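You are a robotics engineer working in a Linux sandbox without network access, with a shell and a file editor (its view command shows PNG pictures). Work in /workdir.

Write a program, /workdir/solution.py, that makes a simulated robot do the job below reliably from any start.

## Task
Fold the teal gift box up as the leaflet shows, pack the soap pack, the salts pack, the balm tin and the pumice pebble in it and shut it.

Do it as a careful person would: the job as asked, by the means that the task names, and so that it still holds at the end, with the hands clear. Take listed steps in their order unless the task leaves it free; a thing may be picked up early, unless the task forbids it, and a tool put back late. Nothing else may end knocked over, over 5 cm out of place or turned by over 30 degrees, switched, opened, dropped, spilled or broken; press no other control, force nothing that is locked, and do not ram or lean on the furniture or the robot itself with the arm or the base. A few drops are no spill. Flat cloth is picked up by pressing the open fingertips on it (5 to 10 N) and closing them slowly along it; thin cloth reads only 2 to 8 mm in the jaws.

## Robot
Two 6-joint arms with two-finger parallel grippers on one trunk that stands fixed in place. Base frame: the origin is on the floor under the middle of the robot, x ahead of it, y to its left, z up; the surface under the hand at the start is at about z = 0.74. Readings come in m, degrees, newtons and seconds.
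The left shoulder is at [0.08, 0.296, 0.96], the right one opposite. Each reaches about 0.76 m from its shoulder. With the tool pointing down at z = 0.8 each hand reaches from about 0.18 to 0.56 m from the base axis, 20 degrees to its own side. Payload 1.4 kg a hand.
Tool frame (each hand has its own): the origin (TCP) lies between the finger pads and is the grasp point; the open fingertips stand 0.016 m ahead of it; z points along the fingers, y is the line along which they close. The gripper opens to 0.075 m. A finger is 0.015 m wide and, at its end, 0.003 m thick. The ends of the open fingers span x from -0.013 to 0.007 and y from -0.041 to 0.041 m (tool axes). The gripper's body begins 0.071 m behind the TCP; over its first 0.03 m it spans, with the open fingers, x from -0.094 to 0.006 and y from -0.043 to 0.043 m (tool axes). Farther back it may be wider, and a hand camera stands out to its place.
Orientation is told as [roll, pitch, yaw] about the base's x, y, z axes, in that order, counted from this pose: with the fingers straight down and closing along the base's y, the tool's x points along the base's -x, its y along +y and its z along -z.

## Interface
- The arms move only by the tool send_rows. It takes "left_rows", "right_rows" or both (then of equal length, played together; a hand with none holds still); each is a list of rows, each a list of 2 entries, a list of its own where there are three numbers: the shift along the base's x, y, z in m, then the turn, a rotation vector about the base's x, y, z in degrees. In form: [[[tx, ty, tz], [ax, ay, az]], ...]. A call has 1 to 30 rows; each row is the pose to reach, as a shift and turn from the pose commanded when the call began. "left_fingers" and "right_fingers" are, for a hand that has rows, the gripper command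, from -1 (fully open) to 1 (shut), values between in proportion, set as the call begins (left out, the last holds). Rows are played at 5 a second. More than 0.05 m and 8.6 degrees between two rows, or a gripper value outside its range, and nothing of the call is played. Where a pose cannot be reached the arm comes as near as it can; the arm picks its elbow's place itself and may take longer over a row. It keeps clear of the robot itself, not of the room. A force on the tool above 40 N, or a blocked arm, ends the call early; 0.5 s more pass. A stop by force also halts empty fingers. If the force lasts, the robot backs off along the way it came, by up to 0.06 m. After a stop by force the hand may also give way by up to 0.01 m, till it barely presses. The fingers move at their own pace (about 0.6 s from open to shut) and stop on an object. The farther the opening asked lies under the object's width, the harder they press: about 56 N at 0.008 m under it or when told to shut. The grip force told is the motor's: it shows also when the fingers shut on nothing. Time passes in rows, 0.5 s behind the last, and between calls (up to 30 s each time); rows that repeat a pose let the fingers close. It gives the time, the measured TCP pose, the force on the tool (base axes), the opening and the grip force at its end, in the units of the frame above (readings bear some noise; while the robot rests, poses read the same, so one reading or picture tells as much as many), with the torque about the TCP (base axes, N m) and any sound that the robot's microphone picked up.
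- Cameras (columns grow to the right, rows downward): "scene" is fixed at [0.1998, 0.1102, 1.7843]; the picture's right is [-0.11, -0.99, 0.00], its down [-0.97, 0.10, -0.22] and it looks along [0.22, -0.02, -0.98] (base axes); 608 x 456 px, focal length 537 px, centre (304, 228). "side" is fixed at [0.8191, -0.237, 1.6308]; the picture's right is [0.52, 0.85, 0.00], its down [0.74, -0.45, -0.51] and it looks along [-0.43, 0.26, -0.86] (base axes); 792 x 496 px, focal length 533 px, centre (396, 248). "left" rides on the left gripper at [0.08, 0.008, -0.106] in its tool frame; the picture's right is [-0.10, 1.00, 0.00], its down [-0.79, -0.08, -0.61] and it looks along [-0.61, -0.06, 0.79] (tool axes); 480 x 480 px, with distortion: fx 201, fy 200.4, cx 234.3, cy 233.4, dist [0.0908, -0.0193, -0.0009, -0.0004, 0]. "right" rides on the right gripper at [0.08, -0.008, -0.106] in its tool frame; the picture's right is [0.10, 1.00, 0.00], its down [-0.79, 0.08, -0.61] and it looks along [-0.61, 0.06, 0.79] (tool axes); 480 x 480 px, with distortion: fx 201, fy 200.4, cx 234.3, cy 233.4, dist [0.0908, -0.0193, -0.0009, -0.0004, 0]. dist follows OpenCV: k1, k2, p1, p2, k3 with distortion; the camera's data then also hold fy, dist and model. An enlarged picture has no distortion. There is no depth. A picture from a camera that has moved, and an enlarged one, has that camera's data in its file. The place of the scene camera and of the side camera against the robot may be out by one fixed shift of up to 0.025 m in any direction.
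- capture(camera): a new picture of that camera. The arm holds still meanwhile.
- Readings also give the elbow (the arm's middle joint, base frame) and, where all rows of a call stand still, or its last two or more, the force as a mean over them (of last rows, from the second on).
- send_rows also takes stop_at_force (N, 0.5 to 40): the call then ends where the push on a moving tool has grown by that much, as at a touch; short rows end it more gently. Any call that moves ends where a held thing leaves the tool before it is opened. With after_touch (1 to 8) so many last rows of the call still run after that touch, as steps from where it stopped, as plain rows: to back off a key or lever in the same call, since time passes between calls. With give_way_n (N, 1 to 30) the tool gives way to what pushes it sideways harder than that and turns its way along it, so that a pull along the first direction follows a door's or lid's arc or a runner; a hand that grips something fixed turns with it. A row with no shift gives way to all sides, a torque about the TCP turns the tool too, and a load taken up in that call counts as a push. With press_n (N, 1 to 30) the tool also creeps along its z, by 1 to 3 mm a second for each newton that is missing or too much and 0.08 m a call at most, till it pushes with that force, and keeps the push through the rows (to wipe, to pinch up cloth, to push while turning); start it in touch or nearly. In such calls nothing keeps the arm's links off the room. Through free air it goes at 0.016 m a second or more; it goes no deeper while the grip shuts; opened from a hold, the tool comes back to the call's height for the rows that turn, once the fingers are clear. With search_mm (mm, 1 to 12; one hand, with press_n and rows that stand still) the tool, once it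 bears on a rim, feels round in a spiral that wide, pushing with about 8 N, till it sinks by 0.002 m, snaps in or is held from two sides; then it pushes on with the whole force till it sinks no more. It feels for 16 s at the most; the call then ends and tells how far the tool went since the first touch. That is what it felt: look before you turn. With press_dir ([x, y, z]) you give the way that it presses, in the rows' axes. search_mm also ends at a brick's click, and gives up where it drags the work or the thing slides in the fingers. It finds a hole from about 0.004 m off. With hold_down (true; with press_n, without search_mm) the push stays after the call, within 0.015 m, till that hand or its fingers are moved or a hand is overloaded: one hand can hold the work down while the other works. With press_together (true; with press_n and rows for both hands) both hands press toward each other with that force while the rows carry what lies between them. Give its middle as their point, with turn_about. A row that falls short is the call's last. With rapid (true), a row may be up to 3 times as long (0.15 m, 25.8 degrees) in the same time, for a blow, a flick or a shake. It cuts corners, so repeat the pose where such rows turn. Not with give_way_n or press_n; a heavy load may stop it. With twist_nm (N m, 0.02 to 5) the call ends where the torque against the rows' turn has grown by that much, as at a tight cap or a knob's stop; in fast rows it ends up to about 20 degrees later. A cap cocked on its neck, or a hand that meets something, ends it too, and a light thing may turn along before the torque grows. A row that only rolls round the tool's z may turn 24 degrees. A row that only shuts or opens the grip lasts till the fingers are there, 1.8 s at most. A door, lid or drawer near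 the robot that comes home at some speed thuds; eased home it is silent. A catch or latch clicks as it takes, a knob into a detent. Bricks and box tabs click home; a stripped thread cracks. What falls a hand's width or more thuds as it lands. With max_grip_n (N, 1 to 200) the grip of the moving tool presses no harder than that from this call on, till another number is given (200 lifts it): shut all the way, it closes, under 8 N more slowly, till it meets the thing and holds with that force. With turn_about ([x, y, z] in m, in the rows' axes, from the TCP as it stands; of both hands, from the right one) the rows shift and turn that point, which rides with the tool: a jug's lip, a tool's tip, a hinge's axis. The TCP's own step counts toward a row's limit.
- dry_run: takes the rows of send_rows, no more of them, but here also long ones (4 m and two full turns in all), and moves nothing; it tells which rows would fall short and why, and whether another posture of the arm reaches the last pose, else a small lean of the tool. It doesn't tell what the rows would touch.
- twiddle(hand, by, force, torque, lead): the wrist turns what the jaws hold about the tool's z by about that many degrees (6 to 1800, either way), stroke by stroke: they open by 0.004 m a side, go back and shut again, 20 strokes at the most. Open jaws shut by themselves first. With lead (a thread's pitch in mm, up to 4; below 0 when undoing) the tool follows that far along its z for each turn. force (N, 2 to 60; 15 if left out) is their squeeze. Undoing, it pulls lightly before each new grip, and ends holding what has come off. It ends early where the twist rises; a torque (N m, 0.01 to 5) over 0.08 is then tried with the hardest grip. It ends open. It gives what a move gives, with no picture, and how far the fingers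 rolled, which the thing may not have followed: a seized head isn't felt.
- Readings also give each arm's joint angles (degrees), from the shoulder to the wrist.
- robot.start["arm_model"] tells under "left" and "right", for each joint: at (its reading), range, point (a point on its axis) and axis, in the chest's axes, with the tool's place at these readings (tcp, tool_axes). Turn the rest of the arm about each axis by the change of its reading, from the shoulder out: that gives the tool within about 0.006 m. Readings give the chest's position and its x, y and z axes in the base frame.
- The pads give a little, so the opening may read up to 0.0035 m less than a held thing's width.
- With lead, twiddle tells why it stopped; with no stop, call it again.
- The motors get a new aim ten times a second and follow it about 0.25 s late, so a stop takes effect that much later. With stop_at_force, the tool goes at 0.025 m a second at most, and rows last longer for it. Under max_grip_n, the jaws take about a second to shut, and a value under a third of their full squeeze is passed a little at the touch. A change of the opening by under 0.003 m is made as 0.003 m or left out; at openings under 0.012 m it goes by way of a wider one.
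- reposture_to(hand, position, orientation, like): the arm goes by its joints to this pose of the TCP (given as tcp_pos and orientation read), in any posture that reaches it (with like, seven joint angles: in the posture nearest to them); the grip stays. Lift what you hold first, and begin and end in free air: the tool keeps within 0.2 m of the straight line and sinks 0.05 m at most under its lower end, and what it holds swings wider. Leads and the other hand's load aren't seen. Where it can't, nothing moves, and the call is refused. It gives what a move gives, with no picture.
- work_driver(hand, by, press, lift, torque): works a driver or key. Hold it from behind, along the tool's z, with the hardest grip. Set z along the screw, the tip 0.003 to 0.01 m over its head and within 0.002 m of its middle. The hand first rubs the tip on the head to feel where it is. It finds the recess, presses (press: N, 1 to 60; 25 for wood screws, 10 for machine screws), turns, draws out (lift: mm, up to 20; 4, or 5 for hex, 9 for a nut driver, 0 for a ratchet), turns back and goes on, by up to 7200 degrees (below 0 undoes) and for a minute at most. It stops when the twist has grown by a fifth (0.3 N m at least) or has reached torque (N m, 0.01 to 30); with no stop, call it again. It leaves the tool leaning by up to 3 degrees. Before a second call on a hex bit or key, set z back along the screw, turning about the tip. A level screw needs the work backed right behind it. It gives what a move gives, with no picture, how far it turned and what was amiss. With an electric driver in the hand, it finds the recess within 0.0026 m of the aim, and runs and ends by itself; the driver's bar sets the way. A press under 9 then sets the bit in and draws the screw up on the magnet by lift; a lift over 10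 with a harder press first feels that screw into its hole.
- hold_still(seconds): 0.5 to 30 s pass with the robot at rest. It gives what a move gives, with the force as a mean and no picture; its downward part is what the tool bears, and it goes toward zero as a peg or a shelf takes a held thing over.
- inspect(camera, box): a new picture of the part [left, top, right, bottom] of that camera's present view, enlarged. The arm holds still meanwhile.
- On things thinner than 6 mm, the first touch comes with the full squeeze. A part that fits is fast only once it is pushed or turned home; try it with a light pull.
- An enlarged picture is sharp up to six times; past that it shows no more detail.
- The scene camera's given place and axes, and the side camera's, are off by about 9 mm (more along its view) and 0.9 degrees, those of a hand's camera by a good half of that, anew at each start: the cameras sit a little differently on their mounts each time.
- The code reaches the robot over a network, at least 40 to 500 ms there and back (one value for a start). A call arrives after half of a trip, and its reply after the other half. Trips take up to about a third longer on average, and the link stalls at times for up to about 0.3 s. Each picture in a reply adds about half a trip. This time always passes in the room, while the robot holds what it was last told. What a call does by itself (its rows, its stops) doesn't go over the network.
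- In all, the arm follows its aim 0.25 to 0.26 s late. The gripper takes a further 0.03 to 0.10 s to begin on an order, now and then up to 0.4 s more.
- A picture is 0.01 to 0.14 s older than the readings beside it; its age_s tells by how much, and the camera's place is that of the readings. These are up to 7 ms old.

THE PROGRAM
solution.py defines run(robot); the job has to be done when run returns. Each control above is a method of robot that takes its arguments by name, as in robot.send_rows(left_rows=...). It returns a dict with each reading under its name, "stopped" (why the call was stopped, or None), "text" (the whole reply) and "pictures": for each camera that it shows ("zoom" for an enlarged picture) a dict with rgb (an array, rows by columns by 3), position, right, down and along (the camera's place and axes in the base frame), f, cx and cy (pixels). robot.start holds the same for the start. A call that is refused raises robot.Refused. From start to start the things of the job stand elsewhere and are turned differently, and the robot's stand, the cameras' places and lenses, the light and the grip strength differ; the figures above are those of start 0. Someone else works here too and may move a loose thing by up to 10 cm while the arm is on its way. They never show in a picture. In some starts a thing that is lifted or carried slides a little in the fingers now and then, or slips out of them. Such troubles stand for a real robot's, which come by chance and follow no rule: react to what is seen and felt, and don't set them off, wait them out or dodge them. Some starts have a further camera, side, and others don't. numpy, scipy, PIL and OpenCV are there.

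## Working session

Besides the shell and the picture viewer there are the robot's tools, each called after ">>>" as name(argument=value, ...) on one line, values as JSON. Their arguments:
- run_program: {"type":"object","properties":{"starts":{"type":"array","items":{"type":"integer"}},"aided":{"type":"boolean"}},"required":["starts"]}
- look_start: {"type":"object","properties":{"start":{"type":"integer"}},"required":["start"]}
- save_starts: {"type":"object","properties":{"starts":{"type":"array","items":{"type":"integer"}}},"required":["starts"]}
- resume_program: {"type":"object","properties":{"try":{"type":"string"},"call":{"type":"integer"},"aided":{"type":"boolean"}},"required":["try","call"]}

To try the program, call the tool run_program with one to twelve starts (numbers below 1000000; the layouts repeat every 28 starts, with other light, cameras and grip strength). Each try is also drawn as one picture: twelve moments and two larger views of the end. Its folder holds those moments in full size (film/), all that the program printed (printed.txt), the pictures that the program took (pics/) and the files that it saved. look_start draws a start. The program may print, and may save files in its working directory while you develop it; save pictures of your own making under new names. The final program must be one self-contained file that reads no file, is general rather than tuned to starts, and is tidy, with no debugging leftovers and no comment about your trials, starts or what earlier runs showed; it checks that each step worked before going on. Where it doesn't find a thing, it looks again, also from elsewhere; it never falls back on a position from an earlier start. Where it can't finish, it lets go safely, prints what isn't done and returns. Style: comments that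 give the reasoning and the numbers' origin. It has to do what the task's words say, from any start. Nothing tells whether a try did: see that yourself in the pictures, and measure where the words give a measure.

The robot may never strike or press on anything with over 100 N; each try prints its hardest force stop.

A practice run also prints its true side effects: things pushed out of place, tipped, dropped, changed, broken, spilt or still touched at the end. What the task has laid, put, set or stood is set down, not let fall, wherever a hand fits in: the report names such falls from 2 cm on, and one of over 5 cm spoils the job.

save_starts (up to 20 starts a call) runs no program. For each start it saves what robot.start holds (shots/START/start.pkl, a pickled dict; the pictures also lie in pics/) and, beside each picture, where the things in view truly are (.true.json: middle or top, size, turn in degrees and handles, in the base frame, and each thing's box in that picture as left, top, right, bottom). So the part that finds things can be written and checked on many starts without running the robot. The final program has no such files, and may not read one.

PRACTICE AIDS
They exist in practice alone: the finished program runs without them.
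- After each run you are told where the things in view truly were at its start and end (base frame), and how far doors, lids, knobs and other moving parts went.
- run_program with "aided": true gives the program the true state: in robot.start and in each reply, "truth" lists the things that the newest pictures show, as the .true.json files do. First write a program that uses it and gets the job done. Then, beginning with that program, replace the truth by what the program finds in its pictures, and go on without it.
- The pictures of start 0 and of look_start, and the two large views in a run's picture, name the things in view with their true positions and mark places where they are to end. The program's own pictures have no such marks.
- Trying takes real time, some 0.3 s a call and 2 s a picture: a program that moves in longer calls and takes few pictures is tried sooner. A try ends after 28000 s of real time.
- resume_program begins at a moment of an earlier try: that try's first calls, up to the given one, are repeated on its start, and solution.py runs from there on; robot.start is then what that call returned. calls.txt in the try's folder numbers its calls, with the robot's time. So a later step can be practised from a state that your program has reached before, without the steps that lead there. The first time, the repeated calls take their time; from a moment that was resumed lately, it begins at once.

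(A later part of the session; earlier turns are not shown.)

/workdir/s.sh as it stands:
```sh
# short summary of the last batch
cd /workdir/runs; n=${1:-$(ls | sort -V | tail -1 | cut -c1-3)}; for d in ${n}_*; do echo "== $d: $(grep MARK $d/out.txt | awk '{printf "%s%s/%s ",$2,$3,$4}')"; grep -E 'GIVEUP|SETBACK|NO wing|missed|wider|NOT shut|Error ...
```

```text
truly, at the start (base frame, m): teal gift box middle [0.427, 0.098, 0.741], turned 172.0 degrees; soap pack middle [0.433, 0.443, 0.751], turned -97.0 degrees; teal gift box inside top [0.427, 0.097, 0.743], turned 172.0 degrees; salts pack middle [0.536, -0.265, 0.751], turned 126.0 degrees; balm tin middle [0.386, -0.313, 0.75], turned -168.0 degrees; pumice pebble middle [0.523, 0.4, 0.751], turned -26.0 degrees; teal gift box right lid wing middle [0.282, -0.114, 0.741], turned to 0.0 degrees (shut 90.0, open 0.0); teal gift box right back ear middle [0.288, 0.0, 0.741], turned to 0.0 degrees (shut 90.0, open 0.0); teal gift box lid middle [0.398, -0.126, 0.741], turned to 0.0 degrees (shut 90.0, open 0.0); teal gift box right side middle [0.303, 0.115, 0.741], turned to 0.0 degrees (shut 90.0, open 0.0); teal gift box right front ear middle [0.318, 0.231, 0.741], turned to -0.0 degrees (shut 90.0, open 0.0); teal gift box back wall middle [0.412, -0.017, 0.741], turned to -0.0 degrees (shut 90.0, open 0.0); teal gift box lid flap middle [0.384, -0.231, 0.741], turned to 0.0 degrees (shut 90.0, open 0.0); teal gift box front wall middle [0.442, 0.213, 0.741], turned to -0.0 degrees (shut 90.0, open 0.0); teal gift box wall top middle [0.446, 0.24, 0.741], turned to -0.0 degrees (shut 90.0, open 0.0); teal gift box inner wall middle [0.449, 0.267, 0.741], turned to 0.0 degrees (shut 90.0, open 0.0)
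truly, at the end (base frame, m): teal gift box middle [0.425, 0.093, 0.741], turned 169.0 degrees; soap pack middle [0.476, 0.118, 0.754], turned 170.0 degrees; teal gift box inside top [0.425, 0.091, 0.743], turned 169.0 degrees; salts pack middle [0.453, 0.045, 0.754], turned 170.0 degrees; balm tin middle [0.379, 0.059, 0.753], turned 91.0 degrees; pumice pebble middle [0.39, 0.134, 0.754], turned -10.0 degrees; teal gift box right front ear middle [0.371, 0.193, 0.766], turned to 89.6 degrees (shut 90.0, open 0.0); teal gift box wall top middle [0.442, 0.179, 0.79], turned to 85.1 degrees (shut 90.0, open 0.0); teal gift box front wall middle [0.442, 0.183, 0.766], turned to 89.4 degrees (shut 90.0, open 0.0); teal gift box inner wall middle [0.441, 0.176, 0.767], turned to 94.1 degrees (shut 90.0, open 0.0); teal gift box lid flap middle [0.44, 0.171, 0.763], turned to 85.5 degrees (shut 90.0, open 0.0); teal gift box right side middle [0.325, 0.112, 0.766], turned to 89.6 degrees (shut 90.0, open 0.0); teal gift box right lid wing middle [0.329, 0.107, 0.767], turned to 91.5 degrees (shut 90.0, open 0.0); teal gift box left front ear middle [0.513, 0.166, 0.766], turned to 89.6 degrees (shut 90.0, open 0.0)
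truly, parts that move: teal gift box right lid wing turns from 90 (shut) to 0 (open) degrees: 0 at the start, 0 to 156.4 on the way, 91.5 at the end; teal gift box right back ear turns from 90 (shut) to 0 (open) degrees: 0 at the start, -18 to 156.9 on the way, 90.3 at the end; teal gift box lid turns from 90 (shut) to 0 (open) degrees: 0 at the start, -2.5 to 94.7 on the way, 91.7 at the end; teal gift box right side turns from 90 (shut) to 0 (open) degrees: 0 at the start, 0 to 143.8 on the way, 89.6 at the end; teal gift box right front ear turns from 90 (shut) to 0 (open) degrees: -0 at the start, -17.7 to 145.3 on the way, 89.6 at the end; teal gift box back wall turns from 90 (shut) to 0 (open) degrees: -0 at the start, -3.2 to 90.6 on the way, 90.5 at the end; teal gift box lid flap turns from 90 (shut) to 0 (open) degrees: 0 at the start, 0 to 118.8 on the way, 85.5 at the end; teal gift box front wall turns from 90 (shut) to 0 (open) degrees: -0 at the start, -3.2 to 90.6 on the way, 89.4 at the end

start 129: the program ran to its end; ended at 1265 s after 563 calls; force stops 1, the hardest at 49 N; side effects: none; picture: runs/101_start129/film.png
truly, at the start (base frame, m): teal gift box middle [0.47, 0.074, 0.741], turned 152.0 degrees; soap pack middle [0.42, 0.405, 0.751], turned 177.0 degrees; teal gift box inside top [0.469, 0.072, 0.743], turned 152.0 degrees; salts pack middle [0.589, -0.354, 0.751], turned -65.0 degrees; balm tin middle [0.426, -0.321, 0.75], turned -135.0 degrees; pumice pebble middle [0.534, 0.407, 0.751], turned 178.0 degrees; teal gift box lid middle [0.363, -0.126, 0.741], turned to 0.0 degrees (shut 90.0, open 0.0); teal gift box right lid wing middle [0.26, -0.074, 0.741], turned to 0.0 degrees (shut 90.0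, open 0.0); teal gift box lid flap middle [0.313, -0.219, 0.741], turned to 0.0 degrees (shut 90.0, open 0.0); teal gift box right side middle [0.359, 0.133, 0.741], turned to 0.0 degrees (shut 90.0, open 0.0); teal gift box back wall middle [0.415, -0.028, 0.741], turned to -0.0 degrees (shut 90.0, open 0.0); teal gift box right back ear middle [0.305, 0.031, 0.741], turned to 0.0 degrees (shut 90.0, open 0.0); teal gift box left lid wing middle [0.464, -0.183, 0.741], turned to 0.0 degrees (shut 90.0, open 0.0); teal gift box right front ear middle [0.414, 0.237, 0.741], turned to -0.0 degrees (shut 90.0, open 0.0); teal gift box left back ear middle [0.526, -0.087, 0.741], turned to 0.0 degrees (shut 90.0, open 0.0); teal gift box front wall middle [0.524, 0.176, 0.741], turned to -0.0 degrees (shut 90.0, open 0.0)
truly, at the end (base frame, m): teal gift box middle [0.409, 0.092, 0.741], turned 175.0 degrees; soap pack middle [0.452, 0.127, 0.754], turned 173.0 degrees; teal gift box inside top [0.409, 0.09, 0.743], turned 175.0 degrees; salts pack middle [0.447, 0.042, 0.754], turned -6.0 degrees; balm tin middle [0.366, 0.054, 0.753], turned 130.0 degrees; pumice pebble middle [0.369, 0.128, 0.754], turned 174.0 degrees; teal gift box right front ear middle [0.345, 0.186, 0.766], turned to 89.6 degrees (shut 90.0, open 0.0); teal gift box wall top middle [0.417, 0.18, 0.79], turned to 86.0 degrees (shut 90.0, open 0.0); teal gift box front wall middle [0.418, 0.183, 0.766], turned to 89.4 degrees (shut 90.0, open 0.0); teal gift box inner wall middle [0.417, 0.176, 0.766], turned to 93.1 degrees (shut 90.0, open 0.0); teal gift box lid flap middle [0.416, 0.172, 0.763], turned to 85.5 degrees (shut 90.0, open 0.0); teal gift box left front ear middle [0.489, 0.173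, 0.766], turned to 89.6 degrees (shut 90.0, open 0.0); teal gift box right side middle [0.308, 0.101, 0.766], turned to 89.6 degrees (shut 90.0, open 0.0); teal gift box right lid wing middle [0.313, 0.096, 0.767], turned to 93.8 degrees (shut 90.0, open 0.0)
truly, parts that move: teal gift box lid turns from 90 (shut) to 0 (open) degrees: 0 at the start, -2.5 to 94.7 on the way, 91.7 at the end; teal gift box right lid wing turns from 90 (shut) to 0 (open) degrees: 0 at the start, 0 to 157.8 on the way, 93.8 at the end; teal gift box lid flap turns from 90 (shut) to 0 (open) degrees: 0 at the start, 0 to 119.7 on the way, 85.5 at the end; teal gift box right side turns from 90 (shut) to 0 (open) degrees: 0 at the start, 0 to 145.4 on the way, 89.6 at the end; teal gift box back wall turns from 90 (shut) to 0 (open) degrees: -0 at the start, -1.8 to 90.5 on the way, 90.5 at the end; teal gift box right back ear turns from 90 (shut) to 0 (open) degrees: 0 at the start, -22.3 to 156.4 on the way, 90.3 at the end; teal gift box left lid wing turns from 90 (shut) to 0 (open) degrees: 0 at the start, -0.1 to 154 on the way, 89.9 at the end; teal gift box right front ear turns from 90 (shut) to 0 (open) degrees: -0 at the start, -21.9 to 145.7 on the way, 89.6 at the end

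start 130: the program ran to its end; ended at 1220 s after 562 calls; force stops 2, the hardest at 48 N; side effects: none; picture: runs/101_start130/film.png
truly, at the start (base frame, m): teal gift box middle [0.482, 0.116, 0.741], turned 176.0 degrees; soap pack middle [0.49, 0.378, 0.751], turned -66.0 degrees; teal gift box inside top [0.482, 0.114, 0.743], turned 176.0 degrees; salts pack middle [0.614, -0.32, 0.751], turned -153.0 degrees; balm tin middle [0.485, -0.344, 0.75], turned -81.0 degrees; pumice pebble middle [0.597, 0.376, 0.751], turned 65.0 degrees; teal gift box right front ear middle [0.365, 0.241, 0.741], turned to -0.0 degrees (shut 90.0, open 0.0); teal gift box wall top middle [0.492, 0.259, 0.741], turned to -0.0 degrees (shut 90.0, open 0.0); teal gift box front wall middle [0.49, 0.231, 0.741], turned to -0.0 degrees (shut 90.0, open 0.0); teal gift box inner wall middle [0.493, 0.286, 0.741], turned to 0.0 degrees (shut 90.0, open 0.0); teal gift box right side middle [0.357, 0.124, 0.741], turned to 0.0 degrees (shut 90.0, open 0.0); teal gift box right back ear middle [0.35, 0.009, 0.741], turned to 0.0 degrees (shut 90.0, open 0.0); teal gift box left front ear middle [0.615, 0.225, 0.741], turned to -0.0 degrees (shut 90.0, open 0.0); teal gift box back wall middle [0.475, 0.0, 0.741], turned to -0.0 degrees (shut 90.0, open 0.0); teal gift box left side middle [0.608, 0.108, 0.741], turned to 0.0 degrees (shut 90.0, open 0.0); teal gift box lid flap middle [0.461, -0.216, 0.741], turned to 0.0 degrees (shut 90.0, open 0.0)
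truly, at the end (base frame, m): teal gift box middle [0.42, 0.057, 0.741], turned -175.0 degrees; soap pack middle [0.458, 0.095, 0.754], turned 5.0 degrees; teal gift box inside top [0.42, 0.055, 0.743], turned -175.0 degrees; salts pack middle [0.466, 0.02, 0.754], turned -175.0 degrees; balm tin middle [0.381, 0.013, 0.753], turned -165.0 degrees; pumice pebble middle [0.378, 0.088, 0.754], turned 5.0 degrees; teal gift box right front ear middle [0.34, 0.139, 0.766], turned to 89.6 degrees (shut 90.0, open 0.0); teal gift box wall top middle [0.412, 0.145, 0.79], turned to 78.9 degrees (shut 90.0, open 0.0); teal gift box front wall middle [0.412, 0.148, 0.766], turned to 89.5 degrees (shut 90.0, open 0.0); teal gift box inner wall middle [0.413, 0.141, 0.767], turned to 100.1 degrees (shut 90.0, open 0.0); teal gift box lid flap middle [0.413, 0.137, 0.763], turned to 85.4 degrees (shut 90.0, open 0.0); teal gift box left front ear middle [0.484, 0.151, 0.766], turned to 89.6 degrees (shut 90.0, open 0.0)
truly, parts that move: teal gift box right front ear turns from 90 (shut) to 0 (open) degrees: -0 at the start, -15.9 to 144.2 on the way, 89.6 at the end; teal gift box wall top turns from 90 (shut) to 0 (open) degrees: -0 at the start, -0 to 83.2 on the way, 78.9 at the end; teal gift box front wall turns from 90 (shut) to 0 (open) degrees: -0 at the start, -2.4 to 90.6 on the way, 89.5 at the end; teal gift box inner wall turns from 90 (shut) to 0 (open) degrees: 0 at the start, 0 to 132.9 on the way, 100.1 at the end; teal gift box right side turns from 90 (shut) to 0 (open) degrees: 0 at the start, 0 to 143.2 on the way, 89.6 at the end; teal gift box right back ear turns from 90 (shut) to 0 (open) degrees: 0 at the start, -16.5 to 146 on the way, 90.1 at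 the end; teal gift box left front ear turns from 90 (shut) to 0 (open) degrees: -0 at the start, -24.4 to 145.5 on the way, 89.6 at the end; teal gift box back wall turns from 90 (shut) to 0 (open) degrees: -0 at the start, -2.9 to 90.6 on the way, 90.5 at the end

start 131: the program ran to its end; ended at 1294 s after 586 calls; force stops 0; side effects: none; picture: runs/101_start131/film.png
truly, at the start (base frame, m): teal gift box middle [0.47, 0.028, 0.741], turned -168.0 degrees; soap pack middle [0.441, 0.291, 0.751], turned -100.0 degrees; teal gift box inside top [0.47, 0.027, 0.743], turned -168.0 degrees; salts pack middle [0.594, -0.403, 0.751], turned 73.0 degrees; balm tin middle [0.452, -0.427, 0.75], turned 142.0 degrees; pumice pebble middle [0.564, 0.356, 0.751], turned -144.0 degrees; teal gift box right back ear middle [0.37, -0.11, 0.741], turned to 0.0 degrees (shut 90.0, open 0.0); teal gift box right front ear middle [0.324, 0.118, 0.741], turned to -0.0 degrees (shut 90.0, open 0.0); teal gift box right lid wing middle [0.402, -0.22, 0.741], turned to 0.0 degrees (shut 90.0, open 0.0); teal gift box right side middle [0.347, 0.003, 0.741], turned to 0.0 degrees (shut 90.0, open 0.0); teal gift box wall top middle [0.441, 0.169, 0.741], turned to -0.0 degrees (shut 90.0, open 0.0); teal gift box front wall middle [0.447, 0.142, 0.741], turned to -0.0 degrees (shut 90.0, open 0.0); teal gift box inner wall middle [0.436, 0.195, 0.741], turned to 0.0 degrees (shut 90.0, open 0.0); teal gift box back wall middle [0.493, -0.085, 0.741], turned to -0.0 degrees (shut 90.0, open 0.0); teal gift box lid middle [0.515, -0.193, 0.741], turned to 0.0 degrees (shut 90.0, open 0.0); teal gift box lid flap middle [0.536, -0.297, 0.741], turned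 to 0.0 degrees (shut 90.0, open 0.0)
truly, at the end (base frame, m): teal gift box middle [0.422, 0.053, 0.741], turned -178.0 degrees; soap pack middle [0.466, 0.087, 0.754], turned -178.0 degrees; teal gift box inside top [0.422, 0.052, 0.743], turned -178.0 degrees; salts pack middle [0.465, 0.014, 0.754], turned 2.0 degrees; balm tin middle [0.383, 0.005, 0.753], turned 81.0 degrees; pumice pebble middle [0.386, 0.083, 0.754], turned -177.0 degrees; teal gift box right front ear middle [0.347, 0.139, 0.766], turned to 89.6 degrees (shut 90.0, open 0.0); teal gift box wall top middle [0.419, 0.142, 0.79], turned to 85.2 degrees (shut 90.0, open 0.0); teal gift box front wall middle [0.419, 0.145, 0.766], turned to 89.4 degrees (shut 90.0, open 0.0); teal gift box inner wall middle [0.419, 0.138, 0.767], turned to 93.9 degrees (shut 90.0, open 0.0); teal gift box lid flap middle [0.42, 0.134, 0.763], turned to 86.3 degrees (shut 90.0, open 0.0); teal gift box left front ear middle [0.492, 0.144, 0.766], turned to 89.6 degrees (shut 90.0, open 0.0)
truly, parts that move: teal gift box right back ear turns from 90 (shut) to 0 (open) degrees: 0 at the start, -19.6 to 156.4 on the way, 91.4 at the end; teal gift box right front ear turns from 90 (shut) to 0 (open) degrees: -0 at the start, -19.3 to 145.3 on the way, 89.6 at the end; teal gift box right lid wing turns from 90 (shut) to 0 (open) degrees: 0 at the start, 0 to 156.7 on the way, 91.8 at the end; teal gift box right side turns from 90 (shut) to 0 (open) degrees: 0 at the start, 0 to 144.4 on the way, 89.5 at the end; teal gift box wall top turns from 90 (shut) to 0 (open) degrees: -0 at the start, -0 to 89.3 on the way, 85.2 at the end; teal gift box front wall turns from 90 (shut) to 0 (open) degrees: -0 at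 the start, -1.1 to 90.6 on the way, 89.4 at the end; teal gift box inner wall turns from 90 (shut) to 0 (open) degrees: 0 at the start, 0 to 126.6 on the way, 93.9 at the end; teal gift box back wall turns from 90 (shut) to 0 (open) degrees: -0 at the start, -3.6 to 90.6 on the way, 90.6 at the end

start 132: the program ran to its end; ended at 1281 s after 543 calls; force stops 0; side effects: none; picture: runs/101_start132/film.png
truly, at the start (base frame, m): teal gift box middle [0.484, -0.009, 0.741], turned 153.0 degrees; soap pack middle [0.439, 0.29, 0.751], turned -97.0 degrees; teal gift box inside top [0.483, -0.011, 0.743], turned 153.0 degrees; salts pack middle [0.609, -0.41, 0.751], turned -79.0 degrees; balm tin middle [0.477, -0.455, 0.75], turned 1.0 degrees; pumice pebble middle [0.569, 0.244, 0.751], turned 152.0 degrees; teal gift box lid middle [0.381, -0.211, 0.741], turned to -0.0 degrees (shut 90.0, open 0.0); teal gift box right side middle [0.372, 0.048, 0.741], turned to 0.0 degrees (shut 90.0, open 0.0); teal gift box right lid wing middle [0.276, -0.161, 0.741], turned to 0.0 degrees (shut 90.0, open 0.0); teal gift box back wall middle [0.431, -0.112, 0.741], turned to -0.0 degrees (shut 90.0, open 0.0); teal gift box right back ear middle [0.32, -0.055, 0.741], turned to 0.0 degrees (shut 90.0, open 0.0); teal gift box right front ear middle [0.426, 0.152, 0.741], turned to -0.0 degrees (shut 90.0, open 0.0); teal gift box lid flap middle [0.333, -0.305, 0.741], turned to 0.0 degrees (shut 90.0, open 0.0); teal gift box left lid wing middle [0.483, -0.266, 0.741], turned to 0.0 degrees (shut 90.0, open 0.0); teal gift box left back ear middle [0.543, -0.169, 0.741], turned to 0.0 degrees (shut 90.0, open 0.0); teal gift box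 front wall middle [0.537, 0.094, 0.741], turned to -0.0 degrees (shut 90.0, open 0.0)
truly, at the end (base frame, m): teal gift box middle [0.424, 0.066, 0.741], turned -177.0 degrees; soap pack middle [0.465, 0.099, 0.754], turned -177.0 degrees; teal gift box inside top [0.424, 0.064, 0.743], turned -177.0 degrees; salts pack middle [0.467, 0.03, 0.754], turned 3.0 degrees; balm tin middle [0.386, 0.022, 0.753], turned -85.0 degrees; pumice pebble middle [0.388, 0.096, 0.754], turned -177.0 degrees; teal gift box right front ear middle [0.347, 0.15, 0.766], turned to 89.6 degrees (shut 90.0, open 0.0); teal gift box wall top middle [0.419, 0.154, 0.79], turned to 85.2 degrees (shut 90.0, open 0.0); teal gift box front wall middle [0.419, 0.157, 0.766], turned to 89.4 degrees (shut 90.0, open 0.0); teal gift box inner wall middle [0.42, 0.15, 0.767], turned to 93.9 degrees (shut 90.0, open 0.0); teal gift box lid flap middle [0.42, 0.146, 0.763], turned to 85.6 degrees (shut 90.0, open 0.0); teal gift box left front ear middle [0.492, 0.158, 0.766], turned to 89.6 degrees (shut 90.0, open 0.0)
truly, parts that move: teal gift box lid turns from 90 (shut) to 0 (open) degrees: -0 at the start, -2.4 to 94.6 on the way, 94.2 at the end; teal gift box right side turns from 90 (shut) to 0 (open) degrees: 0 at the start, 0 to 145 on the way, 89.6 at the end; teal gift box right lid wing turns from 90 (shut) to 0 (open) degrees: 0 at the start, 0 to 157.6 on the way, 93.9 at the end; teal gift box back wall turns from 90 (shut) to 0 (open) degrees: -0 at the start, -1.9 to 90.6 on the way, 87.9 at the end; teal gift box right back ear turns from 90 (shut) to 0 (open) degrees: 0 at the start, -21.2 to 157.2 on the way, 90.1 at the end; teal gift box right front ear turns from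 90 (shut) to 0 (open) degrees: -0 at the start, -20.8 to 144.6 on the way, 89.6 at the end; teal gift box lid flap turns from 90 (shut) to 0 (open) degrees: 0 at the start, 0 to 119.7 on the way, 85.6 at the end; teal gift box left lid wing turns from 90 (shut) to 0 (open) degrees: 0 at the start, -0.5 to 158.3 on the way, 94.1 at the end

start 133: the program ran to its end; ended at 1715 s after 786 calls; force stops 8, the hardest at 51 N; side effects: none; picture: runs/101_start133/film.png
truly, at the start (base frame, m): teal gift box middle [0.487, 0.107, 0.741], turned 163.0 degrees; soap pack middle [0.425, 0.346, 0.751], turned -93.0 degrees; teal gift box inside top [0.487, 0.106, 0.743], turned 163.0 degrees; salts pack middle [0.583, -0.395, 0.751], turned 135.0 degrees; balm tin middle [0.486, -0.381, 0.75], turned 177.0 degrees; pumice pebble middle [0.624, 0.339, 0.751], turned 159.0 degrees; teal gift box right side middle [0.367, 0.144, 0.741], turned to 0.0 degrees (shut 90.0, open 0.0); teal gift box right front ear middle [0.402, 0.256, 0.741], turned to -0.0 degrees (shut 90.0, open 0.0); teal gift box right back ear middle [0.334, 0.034, 0.741], turned to 0.0 degrees (shut 90.0, open 0.0); teal gift box front wall middle [0.521, 0.218, 0.741], turned to -0.0 degrees (shut 90.0, open 0.0); teal gift box wall top middle [0.529, 0.244, 0.741], turned to -0.0 degrees (shut 90.0, open 0.0); teal gift box inner wall middle [0.537, 0.27, 0.741], turned to 0.0 degrees (shut 90.0, open 0.0); teal gift box back wall middle [0.453, -0.003, 0.741], turned to -0.0 degrees (shut 90.0, open 0.0); teal gift box right lid wing middle [0.31, -0.078, 0.741], turned to 0.0 degrees (shut 90.0, open 0.0); teal gift box left side middle [0.608, 0.071, 0.741],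 turned to 0.0 degrees (shut 90.0, open 0.0); teal gift box left front ear middle [0.642, 0.183, 0.741], turned to -0.0 degrees (shut 90.0, open 0.0)
truly, at the end (base frame, m): teal gift box middle [0.426, 0.064, 0.741], turned -179.0 degrees; soap pack middle [0.476, 0.104, 0.754], turned -176.0 degrees; teal gift box inside top [0.426, 0.062, 0.743], turned -179.0 degrees; salts pack middle [0.467, 0.027, 0.754], turned -179.0 degrees; balm tin middle [0.389, 0.024, 0.753], turned 87.0 degrees; pumice pebble middle [0.387, 0.098, 0.754], turned -179.0 degrees; teal gift box right front ear middle [0.352, 0.151, 0.766], turned to 89.6 degrees (shut 90.0, open 0.0); teal gift box wall top middle [0.425, 0.152, 0.79], turned to 76.2 degrees (shut 90.0, open 0.0); teal gift box front wall middle [0.425, 0.156, 0.766], turned to 89.6 degrees (shut 90.0, open 0.0); teal gift box inner wall middle [0.425, 0.149, 0.768], turned to 102.7 degrees (shut 90.0, open 0.0); teal gift box lid flap middle [0.425, 0.144, 0.763], turned to 85.4 degrees (shut 90.0, open 0.0); teal gift box left front ear middle [0.497, 0.153, 0.766], turned to 89.6 degrees (shut 90.0, open 0.0)
truly, parts that move: teal gift box right side turns from 90 (shut) to 0 (open) degrees: 0 at the start, 0 to 143.4 on the way, 89.6 at the end; teal gift box right front ear turns from 90 (shut) to 0 (open) degrees: -0 at the start, -16.7 to 145.9 on the way, 89.6 at the end; teal gift box right back ear turns from 90 (shut) to 0 (open) degrees: 0 at the start, -17 to 156.7 on the way, 91.2 at the end; teal gift box front wall turns from 90 (shut) to 0 (open) degrees: -0 at the start, -1.4 to 90.6 on the way, 89.6 at the end; teal gift box wall top turns from 90 (shut) to 0 (open) degrees: -0 at the start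, -0.1 to 81.1 on the way, 76.2 at the end; teal gift box inner wall turns from 90 (shut) to 0 (open) degrees: 0 at the start, 0 to 147.5 on the way, 102.7 at the end; teal gift box back wall turns from 90 (shut) to 0 (open) degrees: -0 at the start, -4 to 90.6 on the way, 88.4 at the end; teal gift box right lid wing turns from 90 (shut) to 0 (open) degrees: 0 at the start, 0 to 167 on the way, 92.7 at the end
```

```bash
cd /workdir; ./s.sh 101 8 | sed -E 's/[a-l][0-9]+\/T[0-9]+ //g'; grep -h 'shut 0\.\|shut 1\.' runs/101*/out.txt | awk '{printf "%s ", $2=="NOT"?"N"$4:$3}'
```

```text
== 101_start115: m577/T1236 
485 missed 0.00 
485 missed 0.00 
513 missed 0.00 bw4/4 fbe92/92
513 missed 0.00 
513 missed 0.00 
529 missed 0.00 fs89/90 fbe91/91
529 missed 0.00 
529 missed 0.00 
== 101_start120: m583/T1496 
490 missed 0.21 
490 missed 0.21 
506 missed 0.00 iw92/90 fs89/90 ffe90/90 fbe93/93 ns89/90
506 missed 0.00 
506 missed 0.00 
522 missed 0.00 bw5/4 fs89/90 fbe93/93 nbe88/88
522 missed 0.00 
522 missed 0.00 
== 101_start124: m579/T1288 
531 missed 0.00 bw4/4 fbe93/94 nbe87/87
531 missed 0.00 
531 missed 0.00 
== 101_start125: m582/T1228 
521 missed 0.00 bw5/5 fbe93/93 fW95/96 nbe91/91
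521 missed 0.00 
521 missed 0.00 
534 missed 0.00 bw5/5 fbe93/93 fW95/95 nbe91/91
534 missed 0.00 
534 missed 0.00 
== 101_start126: m565/T1249 
465 looked around 
467 missed 0.00 
467 missed 0.00 
467 missed 0.00 
516 missed 0.00 
516 missed 0.00 
516 missed 0.00 
== 101_start127: m605/T1295 
508 missed 0.00 
508 missed 0.00 
541 missed 0.00 fs89/90 ffe90/90 ns89/90
541 missed 0.00 
541 missed 0.00 
557 missed 0.00 bw5/4 fbe93/93
557 missed 0.00 
557 missed 0.00 
== 101_start128: m560/T1260 
466 missed 0.00 fs89/90
466 missed 0.00 
466 missed 0.00 
496 missed 0.37 bw5/5 fs89/90 fbe91/90 nbe93/92
496 missed 0.37 
496 missed 0.00 
== 101_start129: m563/T1246 
 >> 97 row 16 (left): 49 N 
499 missed 0.00 fs89/89
499 missed 0.00 
499 missed 0.00 
515 missed 0.00 bw5/4 fbe93/93
515 missed 0.00 
515 missed 0.00 
== 101_start130: m562/T1201 
 >> 106 row 16 (left): 40 N 
 >> 113 row 16 (left): 48 N 
498 missed 0.00 fs89/90 fbe93/92
498 missed 0.00 
498 missed 0.00 
== 101_start131: m586/T1275 
477 missed 0.00 
477 missed 0.00 
493 missed 0.24 bw5/5 fbe93/92 nbe93/92
493 missed 0.24 
493 missed 0.24 
505 missed 0.00 fs89/90 fbe93/92 ns89/90
505 missed 0.00 
505 missed 0.00 
== 101_start132: m543/T1262 
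445 missed 0.00 
445 missed 0.00 
461 missed 0.00 bw5/5 fbe93/93
461 missed 0.00 
461 missed 0.00 
494 missed 0.00 bw5/5 fbe93/93
494 missed 0.00 
494 missed 0.00 
== 101_start133: m786/T1696 
673 missed 0.00 
673 missed 0.00 
706 missed 0.00 bw4/4 fbe92/92
706 missed 0.00 
706 missed 0.00 
722 missed 0.00 fs89/90 fbe92/92
722 missed 0.00 
722 missed 0.00 
1.00 0.98 0.99 0.99 1.00 1.00 1.00 0.99 1.00 1.00 0.99 1.00 
```

```bash
cd /workdir && ls runs | tail -15 && wc -l src/*.py solution.py
```

```text
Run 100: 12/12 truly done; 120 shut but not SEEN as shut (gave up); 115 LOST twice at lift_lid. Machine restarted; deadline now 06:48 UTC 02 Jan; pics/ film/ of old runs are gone
fixes after 100: update() retries with narrow reach; sees_lid_down tries sag
100_start121
100_start122
100_start123
101_start115
101_start120
101_start124
101_start125
101_start126
101_start127
101_start128
101_start129
101_start130
101_start131
101_start132
101_start133
   308 src/p1.py
   583 src/p2.py
  1239 src/p3.py
  2215 solution.py
  4345 total
```

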